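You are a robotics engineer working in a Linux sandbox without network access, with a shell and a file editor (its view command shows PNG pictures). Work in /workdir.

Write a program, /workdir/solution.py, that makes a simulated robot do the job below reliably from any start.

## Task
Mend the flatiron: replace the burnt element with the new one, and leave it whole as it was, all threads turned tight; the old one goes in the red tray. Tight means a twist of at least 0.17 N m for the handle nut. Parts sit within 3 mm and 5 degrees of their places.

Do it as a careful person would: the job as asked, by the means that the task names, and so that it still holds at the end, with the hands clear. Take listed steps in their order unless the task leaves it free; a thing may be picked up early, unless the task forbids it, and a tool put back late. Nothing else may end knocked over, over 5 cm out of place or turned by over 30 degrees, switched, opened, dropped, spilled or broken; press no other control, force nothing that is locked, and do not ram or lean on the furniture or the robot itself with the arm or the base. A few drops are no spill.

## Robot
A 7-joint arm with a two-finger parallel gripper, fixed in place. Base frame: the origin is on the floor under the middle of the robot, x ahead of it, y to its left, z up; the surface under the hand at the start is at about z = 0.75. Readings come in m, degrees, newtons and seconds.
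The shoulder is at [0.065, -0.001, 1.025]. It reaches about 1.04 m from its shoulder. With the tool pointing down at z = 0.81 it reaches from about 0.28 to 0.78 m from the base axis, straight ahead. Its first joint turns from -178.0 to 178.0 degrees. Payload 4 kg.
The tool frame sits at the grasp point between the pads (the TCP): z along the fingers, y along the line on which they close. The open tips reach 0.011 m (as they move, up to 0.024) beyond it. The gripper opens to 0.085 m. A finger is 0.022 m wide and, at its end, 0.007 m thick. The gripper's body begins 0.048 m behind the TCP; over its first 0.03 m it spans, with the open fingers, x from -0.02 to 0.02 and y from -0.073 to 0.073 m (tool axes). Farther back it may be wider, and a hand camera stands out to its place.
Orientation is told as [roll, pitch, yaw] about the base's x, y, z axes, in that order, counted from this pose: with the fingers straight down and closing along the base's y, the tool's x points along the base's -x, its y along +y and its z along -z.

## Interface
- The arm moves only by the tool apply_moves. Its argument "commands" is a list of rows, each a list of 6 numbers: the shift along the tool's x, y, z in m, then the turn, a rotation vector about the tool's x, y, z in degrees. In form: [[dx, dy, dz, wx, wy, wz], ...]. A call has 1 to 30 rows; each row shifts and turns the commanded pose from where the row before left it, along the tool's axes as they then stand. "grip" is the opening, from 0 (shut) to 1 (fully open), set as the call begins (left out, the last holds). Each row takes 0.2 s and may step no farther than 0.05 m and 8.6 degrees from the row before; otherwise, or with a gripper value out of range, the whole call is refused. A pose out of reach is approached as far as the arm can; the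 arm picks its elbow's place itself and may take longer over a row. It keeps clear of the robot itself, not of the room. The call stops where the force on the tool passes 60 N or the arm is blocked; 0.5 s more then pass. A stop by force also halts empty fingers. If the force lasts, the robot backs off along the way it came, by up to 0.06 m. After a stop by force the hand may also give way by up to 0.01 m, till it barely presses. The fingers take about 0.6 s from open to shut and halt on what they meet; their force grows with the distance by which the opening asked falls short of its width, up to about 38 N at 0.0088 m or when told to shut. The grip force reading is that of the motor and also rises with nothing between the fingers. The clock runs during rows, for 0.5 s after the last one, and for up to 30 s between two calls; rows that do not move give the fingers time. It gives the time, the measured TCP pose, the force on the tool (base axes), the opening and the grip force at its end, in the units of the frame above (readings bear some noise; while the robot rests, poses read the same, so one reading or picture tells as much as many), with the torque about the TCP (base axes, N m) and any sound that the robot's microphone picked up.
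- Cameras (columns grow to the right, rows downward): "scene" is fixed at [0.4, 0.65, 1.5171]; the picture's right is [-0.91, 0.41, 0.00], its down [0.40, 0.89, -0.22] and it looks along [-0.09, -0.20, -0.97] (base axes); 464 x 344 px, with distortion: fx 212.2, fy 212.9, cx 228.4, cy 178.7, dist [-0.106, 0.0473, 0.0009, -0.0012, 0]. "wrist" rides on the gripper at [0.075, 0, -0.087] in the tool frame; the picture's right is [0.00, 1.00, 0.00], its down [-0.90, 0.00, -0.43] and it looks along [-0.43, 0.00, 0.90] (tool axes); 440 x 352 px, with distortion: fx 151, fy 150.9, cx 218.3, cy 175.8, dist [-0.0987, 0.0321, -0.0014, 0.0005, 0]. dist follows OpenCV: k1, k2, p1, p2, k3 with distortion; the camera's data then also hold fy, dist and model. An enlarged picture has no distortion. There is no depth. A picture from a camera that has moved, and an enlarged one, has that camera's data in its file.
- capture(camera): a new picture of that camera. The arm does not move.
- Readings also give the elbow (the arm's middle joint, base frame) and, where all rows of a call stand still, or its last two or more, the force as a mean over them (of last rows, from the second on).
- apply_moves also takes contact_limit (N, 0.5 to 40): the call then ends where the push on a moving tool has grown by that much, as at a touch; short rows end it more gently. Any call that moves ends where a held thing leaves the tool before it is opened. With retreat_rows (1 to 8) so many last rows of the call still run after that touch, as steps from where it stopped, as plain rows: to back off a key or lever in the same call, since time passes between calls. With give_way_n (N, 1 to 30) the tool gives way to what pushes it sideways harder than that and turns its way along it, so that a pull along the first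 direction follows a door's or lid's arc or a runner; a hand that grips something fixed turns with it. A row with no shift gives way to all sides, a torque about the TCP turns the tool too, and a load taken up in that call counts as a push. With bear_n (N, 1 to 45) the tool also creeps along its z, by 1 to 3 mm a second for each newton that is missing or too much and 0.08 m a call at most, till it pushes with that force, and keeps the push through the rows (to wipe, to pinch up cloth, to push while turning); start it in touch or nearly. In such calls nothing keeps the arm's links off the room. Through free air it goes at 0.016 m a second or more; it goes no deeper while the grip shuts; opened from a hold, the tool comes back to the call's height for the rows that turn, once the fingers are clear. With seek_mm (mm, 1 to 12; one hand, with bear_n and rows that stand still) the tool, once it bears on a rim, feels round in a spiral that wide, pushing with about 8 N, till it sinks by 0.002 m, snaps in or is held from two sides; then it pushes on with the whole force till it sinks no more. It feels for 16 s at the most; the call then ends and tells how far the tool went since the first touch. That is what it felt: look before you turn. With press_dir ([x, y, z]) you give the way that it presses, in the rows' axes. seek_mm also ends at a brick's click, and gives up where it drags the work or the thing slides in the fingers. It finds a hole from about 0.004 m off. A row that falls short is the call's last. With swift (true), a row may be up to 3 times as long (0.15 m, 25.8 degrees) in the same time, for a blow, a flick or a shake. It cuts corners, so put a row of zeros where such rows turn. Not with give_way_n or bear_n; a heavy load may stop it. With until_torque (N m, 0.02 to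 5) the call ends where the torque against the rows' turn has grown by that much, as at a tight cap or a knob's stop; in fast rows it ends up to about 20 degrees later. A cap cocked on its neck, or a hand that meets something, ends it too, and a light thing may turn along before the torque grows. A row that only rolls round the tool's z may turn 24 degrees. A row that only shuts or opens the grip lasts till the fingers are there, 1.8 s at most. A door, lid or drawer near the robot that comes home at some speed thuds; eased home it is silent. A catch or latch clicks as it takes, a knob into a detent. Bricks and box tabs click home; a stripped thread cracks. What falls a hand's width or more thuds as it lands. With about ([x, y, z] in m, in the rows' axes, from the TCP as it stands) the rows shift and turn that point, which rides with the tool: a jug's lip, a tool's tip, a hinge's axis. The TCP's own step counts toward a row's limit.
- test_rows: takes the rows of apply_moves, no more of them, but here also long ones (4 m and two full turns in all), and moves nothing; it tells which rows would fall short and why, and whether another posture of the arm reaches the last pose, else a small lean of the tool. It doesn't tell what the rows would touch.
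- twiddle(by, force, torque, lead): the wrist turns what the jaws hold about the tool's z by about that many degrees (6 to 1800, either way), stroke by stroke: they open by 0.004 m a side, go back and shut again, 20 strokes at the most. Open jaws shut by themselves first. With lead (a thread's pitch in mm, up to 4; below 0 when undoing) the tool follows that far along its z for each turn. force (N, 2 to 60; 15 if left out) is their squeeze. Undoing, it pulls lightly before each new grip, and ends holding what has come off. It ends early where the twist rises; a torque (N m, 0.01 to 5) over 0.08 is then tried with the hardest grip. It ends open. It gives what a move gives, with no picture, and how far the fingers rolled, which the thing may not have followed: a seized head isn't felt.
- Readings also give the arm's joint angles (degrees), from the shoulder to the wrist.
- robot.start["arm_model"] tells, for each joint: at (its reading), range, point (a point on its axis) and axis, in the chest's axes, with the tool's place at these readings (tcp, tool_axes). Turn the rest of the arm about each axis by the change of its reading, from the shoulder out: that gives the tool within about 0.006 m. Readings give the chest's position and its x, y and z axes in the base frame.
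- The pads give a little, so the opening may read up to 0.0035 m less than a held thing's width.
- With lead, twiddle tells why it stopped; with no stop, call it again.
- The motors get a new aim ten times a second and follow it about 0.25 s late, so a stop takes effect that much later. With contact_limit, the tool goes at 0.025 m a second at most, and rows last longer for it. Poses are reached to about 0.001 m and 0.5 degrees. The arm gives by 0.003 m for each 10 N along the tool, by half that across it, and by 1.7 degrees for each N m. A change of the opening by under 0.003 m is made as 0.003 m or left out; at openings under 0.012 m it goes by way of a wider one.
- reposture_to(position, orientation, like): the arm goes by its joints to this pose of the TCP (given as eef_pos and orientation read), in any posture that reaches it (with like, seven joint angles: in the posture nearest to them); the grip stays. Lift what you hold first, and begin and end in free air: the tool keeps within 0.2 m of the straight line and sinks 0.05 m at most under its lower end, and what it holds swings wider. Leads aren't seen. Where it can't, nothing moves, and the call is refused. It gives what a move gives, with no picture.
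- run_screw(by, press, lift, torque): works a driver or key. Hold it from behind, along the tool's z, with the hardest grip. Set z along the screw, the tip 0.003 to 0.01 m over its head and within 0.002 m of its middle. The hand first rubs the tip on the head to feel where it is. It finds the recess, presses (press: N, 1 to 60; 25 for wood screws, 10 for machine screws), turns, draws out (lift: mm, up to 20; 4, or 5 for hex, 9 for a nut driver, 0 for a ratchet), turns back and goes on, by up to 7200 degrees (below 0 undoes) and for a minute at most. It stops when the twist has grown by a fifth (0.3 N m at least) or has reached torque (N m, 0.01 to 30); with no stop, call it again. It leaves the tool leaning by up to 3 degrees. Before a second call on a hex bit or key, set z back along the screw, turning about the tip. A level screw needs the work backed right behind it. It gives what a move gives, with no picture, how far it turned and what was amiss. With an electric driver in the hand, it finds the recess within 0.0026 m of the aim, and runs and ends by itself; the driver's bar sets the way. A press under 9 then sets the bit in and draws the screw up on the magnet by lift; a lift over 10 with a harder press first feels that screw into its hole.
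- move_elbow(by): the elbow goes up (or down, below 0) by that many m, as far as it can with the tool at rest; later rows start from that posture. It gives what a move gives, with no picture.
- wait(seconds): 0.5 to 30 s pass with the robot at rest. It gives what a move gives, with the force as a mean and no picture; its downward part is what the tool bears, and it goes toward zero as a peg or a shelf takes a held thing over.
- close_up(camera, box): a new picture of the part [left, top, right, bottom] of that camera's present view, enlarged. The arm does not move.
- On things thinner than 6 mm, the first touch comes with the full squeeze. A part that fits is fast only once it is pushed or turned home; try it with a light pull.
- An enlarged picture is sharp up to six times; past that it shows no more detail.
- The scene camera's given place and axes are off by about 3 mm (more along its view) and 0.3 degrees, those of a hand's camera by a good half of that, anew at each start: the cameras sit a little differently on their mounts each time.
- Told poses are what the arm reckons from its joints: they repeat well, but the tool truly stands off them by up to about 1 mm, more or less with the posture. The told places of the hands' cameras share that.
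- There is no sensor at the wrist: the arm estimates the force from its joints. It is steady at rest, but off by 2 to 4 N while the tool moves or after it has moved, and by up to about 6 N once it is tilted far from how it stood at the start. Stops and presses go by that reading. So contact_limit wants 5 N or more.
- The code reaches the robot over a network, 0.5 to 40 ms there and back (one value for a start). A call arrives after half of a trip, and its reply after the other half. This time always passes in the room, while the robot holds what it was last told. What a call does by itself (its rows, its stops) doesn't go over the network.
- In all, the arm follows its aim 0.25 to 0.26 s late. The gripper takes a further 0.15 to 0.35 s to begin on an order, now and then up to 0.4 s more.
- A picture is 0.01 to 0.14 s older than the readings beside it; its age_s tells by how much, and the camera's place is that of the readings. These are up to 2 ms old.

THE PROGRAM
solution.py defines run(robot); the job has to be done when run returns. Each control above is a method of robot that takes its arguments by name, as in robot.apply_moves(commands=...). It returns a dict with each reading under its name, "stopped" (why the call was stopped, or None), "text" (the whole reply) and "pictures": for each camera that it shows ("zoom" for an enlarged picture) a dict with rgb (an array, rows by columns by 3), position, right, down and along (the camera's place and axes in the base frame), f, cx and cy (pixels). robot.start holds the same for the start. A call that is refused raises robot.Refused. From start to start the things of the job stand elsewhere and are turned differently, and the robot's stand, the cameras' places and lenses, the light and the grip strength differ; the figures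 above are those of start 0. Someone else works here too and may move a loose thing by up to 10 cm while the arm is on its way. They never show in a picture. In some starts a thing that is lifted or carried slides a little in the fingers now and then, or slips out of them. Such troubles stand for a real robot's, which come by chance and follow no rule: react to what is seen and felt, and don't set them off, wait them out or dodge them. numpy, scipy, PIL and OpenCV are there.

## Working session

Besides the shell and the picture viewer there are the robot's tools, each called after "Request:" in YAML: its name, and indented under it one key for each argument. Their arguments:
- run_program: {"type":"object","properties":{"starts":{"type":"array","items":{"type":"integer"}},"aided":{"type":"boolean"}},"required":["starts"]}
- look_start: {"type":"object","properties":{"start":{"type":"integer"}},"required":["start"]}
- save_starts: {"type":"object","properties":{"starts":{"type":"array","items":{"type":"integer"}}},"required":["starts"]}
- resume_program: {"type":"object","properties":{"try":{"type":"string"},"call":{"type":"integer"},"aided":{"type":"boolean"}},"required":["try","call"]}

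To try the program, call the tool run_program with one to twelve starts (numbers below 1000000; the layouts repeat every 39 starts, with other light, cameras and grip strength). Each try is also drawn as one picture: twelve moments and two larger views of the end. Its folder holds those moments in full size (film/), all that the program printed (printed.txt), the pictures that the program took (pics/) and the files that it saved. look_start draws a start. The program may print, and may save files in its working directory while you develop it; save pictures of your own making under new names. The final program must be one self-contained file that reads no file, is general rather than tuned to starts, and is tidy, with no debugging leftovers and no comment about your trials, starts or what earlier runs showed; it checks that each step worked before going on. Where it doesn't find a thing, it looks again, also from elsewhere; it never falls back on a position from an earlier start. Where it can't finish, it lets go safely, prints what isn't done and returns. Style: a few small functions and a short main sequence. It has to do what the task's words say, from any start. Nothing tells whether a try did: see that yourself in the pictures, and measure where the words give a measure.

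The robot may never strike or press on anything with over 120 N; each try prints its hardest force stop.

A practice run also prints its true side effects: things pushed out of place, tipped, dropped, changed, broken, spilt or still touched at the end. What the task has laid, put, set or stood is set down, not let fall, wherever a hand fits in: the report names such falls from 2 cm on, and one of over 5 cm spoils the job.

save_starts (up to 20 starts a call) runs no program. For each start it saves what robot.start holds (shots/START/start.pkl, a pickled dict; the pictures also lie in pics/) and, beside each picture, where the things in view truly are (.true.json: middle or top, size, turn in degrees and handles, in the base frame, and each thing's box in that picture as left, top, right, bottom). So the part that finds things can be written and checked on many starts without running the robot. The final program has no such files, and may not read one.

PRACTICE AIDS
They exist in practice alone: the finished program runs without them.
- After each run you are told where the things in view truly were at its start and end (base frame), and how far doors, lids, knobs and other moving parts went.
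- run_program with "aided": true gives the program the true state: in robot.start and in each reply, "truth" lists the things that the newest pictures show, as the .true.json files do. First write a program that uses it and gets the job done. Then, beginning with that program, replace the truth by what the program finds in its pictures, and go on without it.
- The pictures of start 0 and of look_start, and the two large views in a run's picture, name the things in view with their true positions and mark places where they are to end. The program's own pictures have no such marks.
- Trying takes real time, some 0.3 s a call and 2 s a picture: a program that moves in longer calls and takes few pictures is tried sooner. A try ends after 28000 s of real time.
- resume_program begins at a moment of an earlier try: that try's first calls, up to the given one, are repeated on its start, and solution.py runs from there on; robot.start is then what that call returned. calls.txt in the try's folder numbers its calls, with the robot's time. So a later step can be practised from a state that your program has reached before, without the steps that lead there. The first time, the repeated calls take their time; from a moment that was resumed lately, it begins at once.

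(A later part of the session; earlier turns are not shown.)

```bash
cd /workdir; md5sum solution.py final_v1.py; ls runs | tail -30; ls runs/044_start50715 runs/044_start50715/film; cat runs/044_start50715/printed.txt
```

```text
a55ea284112343a23b01255466416d34  solution.py
a55ea284112343a23b01255466416d34  final_v1.py
041_start1015
041_start1016
041_start1017
041_start1018
041_start1019
041_start1021
041_start1022
041_start1023
041_start1025
041_start1026
041_start1027
041_start1028
042_start1018
043_start1027
044_start50715
044_start50717
044_start50718
044_start50722
044_start50723
044_start50725
044_start50726
044_start50727
045_start780029
045_start780030
045_start780031
045_start780033
045_start780034
045_start780035
045_start780037
045_start780038
runs/044_start50715:
calls.txt
film
film.png
pics
printed.txt
solution.py

runs/044_start50715/film:
00_0s.png
01_40s.png
02_60s.png
03_85s.png
04_109s.png
05_140s.png
06_172s.png
07_217s.png
08_273s.png
09_345s.png
10_406s.png
11_492s.png
the hood didn't come to rest where it should
the hood didn't come to rest where it should
the hood didn't come to rest where it should
the hood didn't come to rest where it should
the hood didn't come to rest where it should
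the hood didn't come to rest where it should
the hood didn't come to rest where it should
the hood didn't come to rest where it should
the hood didn't come to rest where it should
the hood didn't come to rest where it should
Stopped: too many mishaps in one step. Not done: take the hood off; take the pressure plate off; lay the burnt element in the red tray; put the new element on; put the pressure plate on; put the hood on; put the handle on; put the rear nut on; put the front nut on; slide the iron back.
```

```bash
cd /workdir; cat src/37_table.py src/50_bench.py
```

```text
HAND_BALLS = np.array([[0, 0, 0.02], [-0.075, 0, 0.087], [0, 0, 0.1], [0, 0, 0.2]])
HAND_RADII = np.array([0.06, 0.035, 0.06, 0.05])
KNUCKLES = np.array(list(product((-0.015, 0.015), np.linspace(-0.04, 0.04, 6), [0])))


def roughness(image):
    return norm(np.dstack(slopes(image - cv2.GaussianBlur(image, (0, 0), 2))), axis=2)


class Table:
    """A map of the table top, and of the room beside whatever else stands on it."""

    def __init__(self, views, middle, placed):
        self.grid = grid = Grid(middle, 0.64)
        rough, tint, count = 0, 0, 1e-6
        for view in views:
            for shape, at in placed:
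                view.block(shape, at)
            image, weight = grid.laid_out(view, TABLE)
            weight = weight * (clearance(weight > 0) > 2 * CELL)
            rough = rough + weight * roughness(image)
            tint, count = tint + weight * np.log(image[..., 0] / image[..., 2]), count + weight
        outlines = [carried(at, shape.outline) for shape, at in placed]
        smooth = (ndimage.gaussian_filter(rough / count, 0.6) < 2.2) & (count > 0.01)
        tint = ndimage.median_filter(tint / count, 5)
        tint -= np.median(tint[smooth & grid.cover(outlines, 0.05)])
        patches, number = ndimage.label(clearance(smooth & (abs(tint) < 0.024)) > 2 * CELL)
        alike = abs(ndimage.median(tint, patches, np.arange(number + 1))) < 0.013
        alike &= np.bincount(patches.ravel()) * CELL ** 2 > 0.003
        bare = clearance(~alike[patches] | (patches == 0)) <= 2 * CELL
        points = grid.points(TABLE)[..., :2]
        sides = ConvexHull(points[bare | grid.cover(outlines)])
        beyond = points @ sides.equations[:, :2].T + sides.equations[:, 2] > 0
        lengths = norm(np.diff(sides.points[sides.simplices], axis=1), axis=(1, 2))
        front = np.argmax(lengths * (sides.equations[:, 2] > 0))
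        self.top = (bare | grid.cover(outlines, 0.03)) & ~beyond.any(2)
        self.open = clearance(clearance(~self.top & ~beyond[..., front]) <= 3 * CELL) > 3 * CELL
        self.room = clearance(self.open) - clearance(~self.open)

    def still_bare(self, view, outline):
        """Tells whether a view shows only the top within an outline; what else it shows goes on the map."""
        image, weight = self.grid.laid_out(view, TABLE)
        rough = (roughness(image) > 8) & self.grid.cover([outline]) & (clearance(weight > 0) > 4 * CELL)
        if rough.sum() < 8:
            return True
        self.top &= clearance(~rough) > 0.02
        return False

    def crowding(self, hands, load=()):
        """How far the hand and the outline of its load come too near to other things, summed over the poses."""
        points = np.vstack([HAND_BALLS, *load])
        needed = np.r_[HAND_RADII, np.zeros(len(load))] + 0.02
        room = self.room[self.grid.cells(np.array([carried(hand, points) for hand in hands]))]
        return (needed - room).max(1).clip(0).sum()

    def best_place(self, hands, outline, taken, tall, cost, yaws=range(0, 360, 10)):
        """The cheapest pose for an outline on the bare top, with room for the hand's poses; None if there is none."""
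        outline = np.vstack([outline.mean(0) + share * (outline - outline.mean(0)) for share in (1, 0.6, 0.2)])
        space = clearance(self.top & ~self.grid.cover(taken))
        room = np.minimum(self.room, clearance(~self.grid.cover(tall)))
        spots = self.grid.points(TABLE)[::2, ::2][space[::2, ::2] > 0.015]
        best, lowest = None, np.inf
        for yaw in yaws:
            beside = space[self.grid.cells(spots[:, None] + carried(pose(yaw=yaw), outline))].min(1)
            price = np.where(beside < CELL, np.inf, cost(spots, yaw) + 300 * (0.035 - beside).clip(0) ** 2)
            for hand in pose(yaw=yaw) @ np.array(hands):
                above = room[self.grid.cells(spots[:, None] + carried(hand, HAND_BALLS))] - HAND_RADII
                price += 300 * (0.04 - above.min(1)).clip(0) ** 2 + strain(hand, spots)
            if price.min() < lowest:
                best, lowest = pose(*spots[price.argmin()], yaw), price.min()
        return best


# ---------------------------------------------------------------- knowing where things are

OVER_IRON = TABLE + 0.118
LOOK_HEIGHT = TABLE + 0.16
OVER_ALL = TABLE + 0.28
SURVEY_HEIGHT = TABLE + 0.4
JAW_ROOM = 0.016
SHIFTS = [pose(x, y) for x, y in product((-0.008, 0, 0.008), repeat=2)]
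SLIDES = [nudge(np.r_[x, 0, z, 0, pitch, 0])
          for x, z, pitch in product((-0.007, 0, 0.007), (-0.007, 0, 0.007), range(-16, 17, 4))]


def overhead(thing, turned=0):
    """For a thing's place, the hand pose that has the camera over it."""
    return lambda at: at @ thing.middle @ pose(yaw=turned) @ pose(0.04)


def lies_level(at):
    return tilt_of(at) < 1 and at[2, 3] < TABLE + TRAY_FLOOR + 0.001


class Bench:
    """Which parts are on the iron, where the other things lie, and what the hand holds."""

    def __init__(self, robot):
        self.arm = Arm(robot)
        self.stack = [burnt, plate, hood, handle] + nuts
        self.places, self.table = {}, None
        self.held, self.grip, self.hold, self.failed = None, None, None, []

    def shape_of(self, thing):
        if thing is not iron:
            return thing.shape
        return joined([(SOLE, pose())] + [(part.shape, part.seat) for part in self.stack])

    def place_of(self, thing):
        return self.places[iron] @ thing.seat if thing in self.stack else self.places[thing]

    def outlines(self, things):
        return [carried(self.places[thing], thing.shape.corners) for thing in things]

    def over_seat(self, thing, at):
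        return thing is not iron and gap(at, self.places[iron] @ thing.seat) < 0.02

    def in_tray(self, thing, at):
        if thing is tray or tray not in self.places:
            return False
        return np.all(abs(carried(inv(self.places[tray]) @ at, thing.shape.corners)[:, :2]) < TRAY.corners.max(0)[:2])

    def note_place(self, thing, at, level=False):
        """Notes a thing's pose, squarely on the table or in the tray if it is about so or known to be level."""
        before, floor = self.places.get(thing, at), TABLE + TRAY_FLOOR * self.in_tray(thing, at)
        at = min((at @ pose(yaw=turn) for turn in thing.turns), key=lambda turned: -turned[:3, 0] @ before[:3, 0])
        axis = np.cross([0, 0, 1], at[2, :3])
        turn = nudge(np.r_[0, 0, 0, axis / (norm(axis) + 1e-9) * ((tilt_of(at) + 45) % 90 - 45)])
        square = at @ turn if level else at @ thing.middle @ turn @ inv(thing.middle)
        square = raised(square, floor - thing.shape.lowest(square))
        off = norm(carried(square - at, thing.shape.corners), axis=1).max()
        self.places[thing] = square if level or off < 0.005 else at

    def best_grip(self, thing):
        """The grip on a loose thing that is clear of all else, about upright and least in need of regripping."""
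        at = self.places[thing]
        others = np.vstack([carried(place, self.shape_of(other).edges[:, :3])
                            for other, place in self.places.items() if other is not thing])
        top = Grid(at, 0.2).points(TABLE).reshape(-1, 3)

        def price(option):
            turn, grip = option
            hand, opening = at @ pose(yaw=turn) @ grip.hand, min(FULL_OPENING, grip.width + JAW_ROOM)
            regrips = (grip is not thing.grips[0]) + round(tilt_of(grip.hand)) // 90
            return (regrips + (tilt_of(hand) / 40) ** 3 + 3 * abs(hand[2, 1]) + abs(turn) / 500
                    + strain(hand) / 3 + strain(at_height(hand, LOOK_HEIGHT)) / 12
                    + 200 * max(0, intrusion(carried(inv(hand), others), opening) + 0.006)
                    + 200 * max(0, intrusion(carried(inv(hand), top), opening)) + 5 * self.table.crowding([hand])
                    + sum(max(0, 1.5 - 15 * apart(hand, failed)) for failed in self.failed))
        turn, grip = min(product(thing.turns if thing in nuts else [0], thing.grips), key=price)
        if tilt_of(at @ pose(yaw=turn) @ grip.hand) > 70:
            raise Mishap(f"the {thing.name} lies so that it can't be gripped")
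        self.places[thing] = at @ pose(yaw=turn)
        return grip

    def grips_it(self):
        return self.held is not None and abs(self.arm.opening - self.grip.width) < 0.004

    def carry_height(self, hand):
        """The height at which a hand that is turned so keeps its load over the iron."""
        if self.held is None:
            return LOOK_HEIGHT
        underside = TABLE + 0.003 if self.held is iron else OVER_IRON
        return hand[2, 3] + underside - self.held.shape.lowest(hand @ self.hold)

    def route(self, goal):
        """A level way to a pose that keeps hand and load off whatever else stands on the table."""
        start = at_height(self.arm.aim, max(self.arm.aim[2, 3], goal[2, 3]))
        end = at_height(goal, start[2, 3])
        load = carried(self.hold, self.held.shape.outline) if self.held else ()
        pivot = pose(*load.mean(0)[:2]) if self.held else pose()
        ways = [between(start, end, pivot=pivot)]
        if start[2, 3] < OVER_ALL - 0.01 and self.table.crowding(ways[0], load) > 0.03:
            spots = self.table.grid.points(0)[::12, ::12, :2][self.table.top[::12, ::12]]
            detour = norm(spots - start[:2, 3], axis=1) + norm(spots - end[:2, 3], axis=1) - gap(start, end)
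            near = (detour < 0.25) & (abs(norm(spots - SHOULDER[:2], axis=1) - 0.51) < 0.12)
            ways += [between(start, end, pivot=pivot, via=spot) for spot in spots[near]]
            ways.sort(key=lambda way: self.table.crowding(way, load) + 0.005 * len(way))
        return between(self.arm.aim, start) + ways[0] + between(end, goal)

    def travel(self, goal, **options):
        """Goes to a pose, or to as far above it as clears the iron."""
        if not self.arm.follow(self.route(at_height(goal, max(goal[2, 3], self.carry_height(goal)))), **options):
            raise Mishap("the arm was held up on its way")

    def aside(self, place):
        """The hand pose beside a place for the load from which the load doesn't hide it."""
        goal = overhead(self.held, yaw_of(self.held.grip))(place)
        if self.held in nuts:
            return goal
        load = carried(self.hold, self.held.shape.outline)
        return min((goal @ pose(0, side * 0.13) for side in (-1, 1)),
                   key=lambda at: 10 * self.table.crowding([at], load) + gap(at, self.arm.aim)
                   + 10 * max(0, radius(at) - 0.68) + abs(twist(at) - twist(goal)) / 300)

    def with_load(self, view):
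        if self.held:
            view.block(self.held.shape, view.hand @ self.hold)
        return view

    def look_at(self, shape, at):
        return self.with_load(self.arm.look(carried(at, shape.corners)))

    def overviews(self, near):
        """Ever more views of the table from above, ever farther to both sides."""
        arm, views = self.arm, []
        rows, columns = arm.lens["rgb"].shape[:2]
        for offsets in ((-32, 0, 32), (-16, 16), (-64, 64)):
            for degrees in sorted(bearing(near) + np.array(offsets), reverse=bool(bearing(arm.aim) > bearing(near))):
                move = arm.go if self.held else arm.swing
                arm.rise(OVER_ALL)
                move(polar(degrees, np.clip(radius(near) - 0.1, 0.36, 0.55), SURVEY_HEIGHT) @ tipped(0, 10))
                views.append(self.with_load(arm.picture([columns * 0.16, 0, columns * 0.84, rows * 0.68])))
            yield views

    def search(self, thing, views, grid, fallen=False):
        """The poses in which the views show a thing, the best first."""
        shape, starts = self.shape_of(thing), [self.places[thing]] if fallen else []
        attitudes, lifts, freedom = (thing.attitudes, (0, 1, 3, 5, 7), LOOSE) if fallen else ([pose()], [0], FLAT)
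        known = [(self.shape_of(other), at) for other, at in self.places.items() if other is not thing]
        views = [view.discounting(known) for view in views]
        for at in likely_poses(views, shape, grid, attitudes, lifts):
            if len(starts) < (40 if fallen else 6) and sum(gap(at, other) < 0.02 for other in starts) < 10:
                starts.append(at)

        def tried(start):
            at, score, _ = fit(views, shape, fit(views, shape, start, freedom, reach=0.008)[0], freedom)
            return evidence(views, shape, at) * (score > (CHANCE if fallen else SEEN)), at
        found = sorted(map(tried, starts), key=lambda entry: -entry[0])
        if fallen:
            found += [tried(at @ thing.middle @ tipped(180) @ inv(thing.middle)) for _, at in found[:3]]
        twins = [self.place_of(other) for other in (*self.places, *self.stack)
                 if fallen and other is not thing and other.shape is thing.shape]
        return [at for weight, at in sorted(found, key=lambda entry: -entry[0])
                if weight > 0 and shape.lowest(at) > TABLE - 0.02 * grid.span
                and all(norm(((at - twin) @ thing.middle)[:3, 3]) > 0.018 for twin in twins)]

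    def guesses(self, thing, fallen=False):
        """Where a lost thing may be, going by ever more views from above."""
        for views in self.overviews(self.places[iron]):
            grid, tried = Grid(self.places[thing], 0.32 if len(views) < 4 else 0.48), []
            for at in self.search(thing, views, grid, fallen):
                if len(tried) < 3 and all(gap(at, other) > 0.04 for other in tried):
                    tried.append(at)
                    yield at

    def glance(self, thing, at):
        """Looks for a thing from where the hand is; gives the view if it lies level at about that place."""
        shape = self.shape_of(thing)
        view = self.look_at(shape, at)
        seen, score = best_fit(view, shape, at, [at @ shift for shift in SHIFTS], FLAT)
        if score < SEEN:
            return None
        if thing is iron and not set(nuts) <= set(self.stack):
            for part in self.stack:
                view.block(part.shape, seen @ part.seat)
            seen = fit([view], PINS, seen, SNUG, reach=0.0015)[0]
        self.note_place(thing, seen, level=True)
        return view

    def locate(self, thing, stand):
        """Finds the iron or the tray exactly, from the hand pose that stand gives for its place."""
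        for at in chain([self.places[thing]], self.guesses(thing)):
            self.travel(stand(at))
            view = self.glance(thing, at)
            if view:
                return view
        raise Mishap(f"can't find the {thing.name}")

    def examine(self, part, at):
        """Looks at a place from three sides; tells whether the part lies about there, in whatever attitude."""
        for _ in range(2):
            middle, views = facing(at_height(at @ part.middle, TABLE)), []
            for x, y in ((0, -0.12), (0.1, 0), (0, 0.12)):
                self.travel(at_height(middle @ pose(x + max(0, radius(middle) - 0.62), y), OVER_ALL))
                views.append(self.arm.look(carried(middle, disc(0, 0.12, 0.03))))
            found = self.search(part, views, Grid(middle, 0.18), fallen=True)
            if not found:
                return False
            at = found[0]
            if gap(at @ part.middle, middle) < 0.06:
                self.note_place(part, at)
                return True
        return False

    def find(self, part):
        """Finds a loose part exactly, also one that has fallen or was moved."""
        at = self.places[part]
        if lies_level(at):
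            self.travel(overhead(part, yaw_of(part.grip))(at))
            if self.glance(part, at):
                return
        if not any(self.examine(part, guess) for guess in chain([at], self.guesses(part, fallen=True))):
            raise Mishap(f"can't find the {part.name}")

    def sees_seated(self, part):
        """Tells whether a part that isn't yet counted to the stack sits on top of it."""
        shape, at = joined([(self.shape_of(iron), pose()), (part.shape, part.seat)]), self.places[iron]
        self.travel(overhead(iron, yaw_of(part.grip))(at))
        view = self.look_at(shape, at)
        seen = best_fit(view, shape, at, [at @ shift for shift in SHIFTS], FLAT)[0]
        return fit([view], part.shape, seen @ part.seat, SNUG, reach=0.002)[1] > 0.5

    def check_hold(self):
        """Sees how the thing sits in the fingers; tells whether it could be made out."""
        if not self.grips_it():
            raise Mishap(f"the {self.held.name} isn't in the fingers")
        view = self.arm.look(carried(self.arm.hand @ self.hold, self.held.shape.corners))
        slid = [view.hand @ slide @ self.hold for slide in SLIDES]
        seen, score = best_fit(view, self.held.shape, view.hand @ self.hold, slid, PINCHED)
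        if score > SEEN:
            self.hold = inv(view.hand) @ seen
        return score > SEEN


def survey(bench):
    """Finds the iron, the new element and the tray, and maps the table."""
    ahead = polar(bearing(bench.arm.hand), 0.5, TABLE)
    scene = View(bench.arm.robot.start["pictures"]["scene"])
    near = (bench.search(iron, [scene], Grid(ahead, 0.8)) + [ahead])[0]
    for views in bench.overviews(near):
        found = {thing: bench.search(thing, views, Grid(near, 0.64)) for thing in (iron, fresh, tray)}
        if all(found.values()):
            for thing, poses in found.items():
                bench.note_place(thing, poses[0], level=True)
            placed = [(bench.shape_of(thing), at) for thing, at in bench.places.items()]
            bench.table = Table(views, bench.places[iron], placed)
            return
    raise Mishap("can't find the " + " or the ".join(thing.name for thing in found if not found[thing]))


def calibrate(bench):
    """Learns from three views of the iron how the hand's camera truly sits."""
    views, places = zip(*[(bench.locate(iron, overhead(iron, turned)), bench.places[iron]) for turned in (-75, 0, 75)])
    rates = np.vstack([np.c_[np.eye(2), -view.camera[:2, :3]] for view in views])
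    x, y, *shift = np.linalg.lstsq(rates, np.concatenate([at[:2, 3] for at in places]), rcond=0.01)[0]
    for view in views:
        view.camera = view.camera @ pose(*shift)
    _, score, mount = fit(views, bench.shape_of(iron), pose(x, y, TABLE, yaw_of(places[1])), mount_freedom=MOUNTED)
    if score < SEEN + 0.1 or norm(shift) > 0.01:
        raise Mishap("the pictures of the iron don't agree")
    bench.arm.mount = pose(*shift) @ mount
```

```bash
cd /workdir; cat src/60_steps.py src/90_main.py
```

```text
# ---------------------------------------------------------------- the nuts

STROKE = 200
FIRST_STROKE = 320
FREE_STROKES = 9
LEAD = 0.001 * STROKE / 360
ON_TIP = 0.0065
TIGHT = 0.17


def take_hold(bench):
    bench.arm.fingers(0)
    if not bench.grips_it():
        raise Mishap(f"the fingers missed the {bench.held.name}")


def unscrew(bench, free_strokes):
    """Turns a gripped nut back, stroke by stroke, till a light pull takes it off its stud."""
    arm, nut, at = bench.arm, bench.held, bench.arm.aim
    for stroke in range(16):
        arm.roll(STROKE)
        if stroke >= free_strokes and arm.feel(raised(arm.aim, 0.012)):
            return
        arm.fingers(bench.grip.width + 0.012)
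        arm.roll(-STROKE)
        arm.go(raised(at, LEAD * (stroke + 1)))
        take_hold(bench)
    raise Mishap(f"the {nut.name} doesn't come off")


def start_thread(bench):
    """Turns the held nut on the tip of its stud and tries with a light pull that the thread has caught."""
    arm = bench.arm
    at = arm.aim @ bench.hold
    arm.follow([raised(at, -0.0015 * share) @ pose(yaw=-FIRST_STROKE * share) @ inv(bench.hold)
                for share in np.linspace(0, 1, 41)[1:]])
    turned = arm.aim
    if arm.feel(raised(turned, 0.008)):
        raise Mishap(f"the thread of the {bench.held.name} didn't catch")
    arm.go(turned)


def final_stroke(arm):
    """Turns a nut in small steps till the pads ride over its knurls, which makes the opening ripple.

    Gives the highest torque read by then, or None if the nut has followed to the stroke's end.
    """
    openings, torques = [arm.opening], []
    for _ in range(STROKE // 6):
        arm.roll(-6)
        openings.append(arm.opening)
        torques.append(arm.torque)
        changes = np.diff(openings)
        if np.count_nonzero(np.diff(np.sign(changes[abs(changes) > 0.0002]))) >= 3:
            return np.mean(sorted(torques[-15:])[-3:])
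    return None


def screw_down(bench):
    """Turns a started nut down its stud till it holds against more than the twist that counts as tight."""
    arm, nut = bench.arm, bench.held
    seat, bench.hold = bench.places[iron] @ nut.seat, inv(nut.grip)
    arm.fingers(bench.grip.width + 0.012)
    for stroke in range(16):
        arm.go(facing(raised(seat @ nut.grip, max(0, FREE_STROKES - stroke) * LEAD), twist(arm.aim)))
        arm.roll(round(STROKE / 2 - twist(arm.aim)))
        take_hold(bench)
        torque = final_stroke(arm) if stroke >= FREE_STROKES else arm.roll(-STROKE)
        arm.fingers(bench.grip.width + 0.012)
        if torque is not None and torque - arm.torque > TIGHT:
            print(f"the {nut.name} is tight at about {torque - arm.torque:.2f} N m")
            return
    raise Mishap(f"the {nut.name} doesn't get tight")


# ---------------------------------------------------------------- picking and placing

SWING = 108 - EDGE_LEAN


def lower(arm, goal, tolerance):
    """Feels its way down to a pose; tells whether the load came to rest there."""
    for limit in (6, 9):
        arm.feel(raised(goal, -0.006), limit)
        if arm.hand[2, 3] < goal[2, 3] + tolerance:
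            return arm.hand[2, 3] > goal[2, 3] - 0.0045
    return False


def lift(bench):
    """Lifts the held thing straight up, gently while it may be on the studs; tells whether it came."""
    arm, at = bench.arm, bench.arm.aim @ bench.hold
    on_studs = TABLE + STUD_TOP + 0.005 - bench.held.shape.lowest(at)
    by_iron = bench.held is not iron and gap(at, bench.places[iron]) < 0.1 and at[2, 3] > TABLE + 0.005
    if by_iron and on_studs > 0 and not arm.feel(raised(arm.aim, on_studs), 12, step=0.005):
        return False
    return arm.go(at_height(arm.aim, bench.carry_height(arm.aim)), step=0.02)


def pick_up(bench, thing):
    arm, mounted = bench.arm, thing in bench.stack
    if arm.contorted:
        arm.rise(OVER_ALL)
        arm.swing(polar(bearing(arm.aim), 0.5, SURVEY_HEIGHT))
    if mounted or thing is iron:
        bench.locate(iron, overhead(iron, yaw_of(thing.grip)))
        grip = thing.grips[0]
    else:
        bench.find(thing)
        grip = bench.best_grip(thing)
    goal = bench.place_of(thing) @ grip.hand
    bench.failed.append(goal)
    screwed = thing in nuts and grip is thing.grips[0] and bench.over_seat(thing, bench.place_of(thing))
    if screwed:
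        goal = facing(goal, -STROKE / 2)
    above = goal @ pose(z=0.025 if mounted else 0.1)
    bench.travel(upright(above), grip=min(1.0, (grip.width + JAW_ROOM) / FULL_OPENING))
    if tilt_of(above) > 5:
        bench.travel(above)
    arm.go(above)
    if not arm.feel(goal, 8, step=0.005) and apart(arm.hand, goal) > 0.005:
        arm.go(above)
        raise Mishap(f"the fingers met something by the {thing.name}")
    bench.held, bench.grip, bench.hold = thing, grip, inv(grip.hand)
    if mounted:
        bench.stack.remove(thing)
    else:
        del bench.places[thing]
    take_hold(bench)
    if screwed:
        unscrew(bench, FREE_STROKES if mounted else 0)
    if not lift(bench):
        raise Mishap(f"the {thing.name} didn't come up")
    bench.failed.clear()


def let_go(bench):
    """Opens and draws the hand back, and notes where that leaves the thing: on its seat or under the hand."""
    arm, thing, at = bench.arm, bench.held, bench.arm.hand @ bench.hold
    arm.fingers(arm.opening + 0.014)
    bench.held = None
    bench.note_place(thing, at)
    back = arm.aim @ pose(z=0.04)
    if tilt_of(back) > 45:
        arm.go(raised(arm.aim, -0.003))
        back = at_height(back, arm.aim[2, 3])
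    arm.follow(between(arm.aim, back, 0.02) + between(back, at_height(upright(back), max(back[2, 3], LOOK_HEIGHT))))
    if bench.over_seat(thing, at) and bench.sees_seated(thing):
        del bench.places[thing]
        bench.stack.append(thing)


def set_down(bench, goal):
    """Lowers the hand to a pose at which its load meets the table, and lets go."""
    bench.travel(goal)
    bench.arm.go(raised(goal, 0.03))
    if not lower(bench.arm, goal, 0.008):
        raise Mishap(f"the {bench.held.name} didn't come to rest where it should")
    let_go(bench)


def lay(bench, place):
    """Sets the held part down level at a place and sees where it lies."""
    part = bench.held
    bench.travel(place @ inv(bench.hold))
    bench.check_hold()
    set_down(bench, place @ inv(bench.hold))
    bench.places[part] = place
    bench.find(part)


def nearness(at):
    """A cost of places that prefers those near a pose."""
    return lambda spots, _: norm(spots - at[:3, 3], axis=1) / 3


def turning_place(bench, hands, outline):
    """A place in the open for an outline, over which the hand can take some poses."""
    taken = bench.outlines(bench.places)
    place = bench.table.best_place(hands, outline, taken, taken, nearness(bench.arm.aim))
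    if place is None:
        raise Mishap(f"no room to turn the {bench.held.name}")
    return place


def turn_up(bench):
    """Sets down a part that is held in a makeshift grip, as near to upright as the hand can lean it."""
    part, pitch = bench.held, round(tilt_of(bench.hold))
    hand = tipped(0, pitch % 90)
    hand = raised(hand, -min(part.shape.lowest(hand @ bench.hold), hand_shape(bench.grip.width).lowest(hand)))
    regrip = hand @ bench.hold @ part.grip if pitch < 90 else hand @ tipped(0, -30 - pitch % 90)
    outline = np.vstack([carried(hand @ bench.hold, part.shape.corners), carried(hand, KNUCKLES)])
    set_down(bench, turning_place(bench, [hand, regrip], outline) @ hand)


def turn_over(bench):
    """Swings an element that lay on its back past the vertical and lays it down about its nose."""
    arm, part = bench.arm, bench.held
    nose, yaw = part.shape.corners[:, 0].max(), 180 * (bench.hold[1, 1] < 0)
    length = nose - EDGE_X

    def hand(degrees, span):
        return (pose(nose - span * np.cos(np.radians(degrees)), 0, max(span * np.sin(np.radians(degrees)), 0.012))
                @ tipped(0, -degrees * SWING / 90) @ pose(0, 0, EDGE_DEPTH, yaw))
    place = turning_place(bench, [hand(90, length), hand(0, length), part.grip],
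                          np.vstack([part.shape.outline, carried(hand(0, length), 1.3 * KNUCKLES)]))
    arm.go(at_height(arm.aim, OVER_IRON + length))
    bench.travel(place @ hand(90, length))
    arm.feel(place @ hand(90, 0.9 * length), step=0.004)
    span = (arm.aim @ pose(z=-EDGE_DEPTH))[2, 3] - TABLE
    arm.follow([place @ hand(degrees, span) for degrees in range(88, -1, -2)])
    bench.hold = inv(arm.hand) @ place
    let_go(bench)


def parking_place(bench, part):
    """A place on the bare top for a part that leaves room for the larger ones that have yet to come off."""
    taken, tall, home = bench.outlines(bench.places), bench.outlines([iron]), bench.places[iron]
    waiting = bench.stack[1:] if burnt in bench.stack else []
    for thing in sorted([part] + waiting, key=lambda thing: -len(thing.shape.outline)):
        outline = np.vstack([thing.shape.outline, carried(thing.grip, KNUCKLES)])
        place = bench.table.best_place([thing.grip], outline, taken, tall, nearness(home))
        if place is None:
            raise Mishap(f"no room to lay the {thing.name} down")
        if thing is part:
            return place
        taken.append(carried(place, outline))


def park(bench):
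    lay(bench, parking_place(bench, bench.held))


def lay_in_tray(bench):
    def inside(at):
        return min((at @ pose(yaw=turn) @ pose(-0.012, 0, TRAY_FLOOR) for turn in tray.turns),
                   key=lambda place: radius(place @ burnt.grip))
    bench.locate(tray, lambda at: bench.aside(inside(at)))
    lay(bench, inside(bench.places[tray]))
    bench.locate(tray, overhead(tray, wrap(yaw_of(bench.arm.aim) - yaw_of(bench.places[tray]))))
    if not bench.in_tray(burnt, bench.places[burnt]):
        raise Mishap("the burnt element isn't in the tray")


def thread_on(bench, offset):
    """Lowers the held part over the studs; tells whether it got down to its seat."""
    arm, part = bench.arm, bench.held

    def seat(at):
        return raised(facing(at @ part.seat, FIRST_STROKE / 2), ON_TIP) if part in nuts else at @ part.seat
    bench.locate(iron, lambda at: bench.aside(seat(at)))
    bench.travel(seat(bench.places[iron]) @ inv(bench.hold))
    if not bench.check_hold():
        return False
    goal, hold = seat(bench.places[iron]) @ offset @ inv(bench.hold), bench.hold
    tips = raised(goal, TABLE + STUD_TOP - (goal @ hold)[2, 3])
    arm.go(raised(tips, 0.008))
    if part not in nuts:
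        if not arm.feel(raised(tips, -0.008)) or not bench.check_hold() or apart(hold, bench.hold) > 0.005:
            return False
    return lower(arm, goal, 0.003 if part in nuts else 0.01)


def put_on(bench):
    part = bench.held
    for offset in (pose(), pose(), pose(0.0012), pose(-0.0012), pose(0, 0.0012), pose(0, -0.0012)):
        if thread_on(bench, offset):
            break
        if not lift(bench):
            raise Mishap(f"the {part.name} is stuck on the studs")
    else:
        park(bench)
        raise Mishap(f"the {part.name} doesn't go over the studs")
    if part in nuts:
        start_thread(bench)
        screw_down(bench)
    let_go(bench)
    if part not in bench.stack:
        raise Mishap(f"the {part.name} isn't on its seat")


def leave_hold(bench):
    """Lets go of whatever is in the fingers, once it rests on something, and lifts the hand."""
    arm = bench.arm
    if bench.held:
        if arm.opening > 0.003:
            arm.feel(raised(arm.aim, TABLE - 0.005 - bench.held.shape.lowest(arm.aim @ bench.hold)), step=0.004)
        let_go(bench)
    arm.rise(LOOK_HEIGHT)


def transfer(bench, thing, put):
    """Picks a thing up and puts it away, going on from wherever a mishap may have left it."""
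    if not (bench.grips_it() and lift(bench)):
        leave_hold(bench)
    for _ in range(4):
        if bench.held is None:
            pick_up(bench, thing)
        if bench.grip is thing.grips[0]:
            if thing is not iron:
                bench.check_hold()
            return put(bench)
        (turn_over if bench.grip.width > 0.05 else turn_up)(bench)
    raise Mishap(f"can't get a proper grip on the {thing.name}")


def take_off(bench, part):
    """Takes a part off the iron and lays it by, at a place that is first seen to be still bare."""
    for _ in range(4 if part in bench.stack else 0):
        place = parking_place(bench, part)
        bench.travel(overhead(part, yaw_of(part.grip))(place))
        view = bench.look_at(part.shape, place)
        for thing, at in bench.places.items():
            view.block(bench.shape_of(thing), at)
        if bench.table.still_bare(view, carried(place, part.shape.outline)):
            break
    transfer(bench, part, park)


def slide_iron(bench, place):
    def slide(bench):
        bench.arm.go(raised(place @ iron.grip, 0.003), step=0.004)
        let_go(bench)
        bench.locate(iron, overhead(iron))
        if gap(bench.places[iron], place) > 0.008:
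            raise Mishap("the iron didn't slide to its place")
    transfer(bench, iron, slide)


def place_within_reach(bench):
    """Where the iron has to stand for the hand to work upright all over it; None if it stands so already."""
    at = bench.places[iron]
    if max(radius(at @ part.seat @ part.grip) for part in bench.stack) < 0.695:
        return None
    taken = bench.outlines(thing for thing in bench.places if thing is not iron)

    def cost(spots, yaw):
        rear = norm((spots + (pose(yaw=yaw) @ burnt.grip)[:3, 3] - SHOULDER)[:, :2], axis=1)
        return 2 * norm(spots - at[:3, 3], axis=1) + abs(wrap(yaw - yaw_of(at))) / 100 + 100 * (rear - 0.685).clip(0)
    return bench.table.best_place([iron.grip], SOLE.outline, taken, [], cost, yaw_of(at) + np.arange(-20, 21, 5))


# ---------------------------------------------------------------- the job

def plan(bench):
    """The steps of the job, each as its words, the function that does it and what that is given."""
    steps = [(f"take the {part.name} off", take_off, part) for part in (*nuts, handle, hood, plate)]
    steps += [("lay the burnt element in the red tray", transfer, burnt, lay_in_tray)]
    steps += [(f"put the {part.name} on", transfer, part, put_on) for part in (fresh, plate, hood, handle, *nuts)]
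    home, nearer = bench.places[iron], place_within_reach(bench)
    if nearer is None:
        return steps
    return [("slide the iron within reach", slide_iron, nearer), *steps, ("slide the iron back", slide_iron, home)]


def persist(bench, step, *arguments):
    """Does a step, and takes it up again after each mishap."""
    for _ in range(10):
        try:
            return step(bench, *arguments)
        except Mishap as mishap:
            print(mishap)
    raise Mishap("too many mishaps in one step")


def withdraw(bench):
    """Sets down what the hand may still hold and takes the hand clear."""
    leave_hold(bench)
    bench.arm.rise(OVER_ALL)


def run(robot):
    bench, steps = Bench(robot), [("the whole job",)]
    try:
        persist(bench, survey)
        persist(bench, calibrate)
        steps = plan(bench)
        while steps:
            persist(bench, *steps[0][1:])
            steps.pop(0)
        print("The iron is mended.")
    except (Mishap, robot.Refused) as reason:
        print(f"Stopped: {reason}. Not done: {'; '.join(step[0] for step in steps)}.")
    with suppress(Mishap, robot.Refused):
        persist(bench, withdraw)
```

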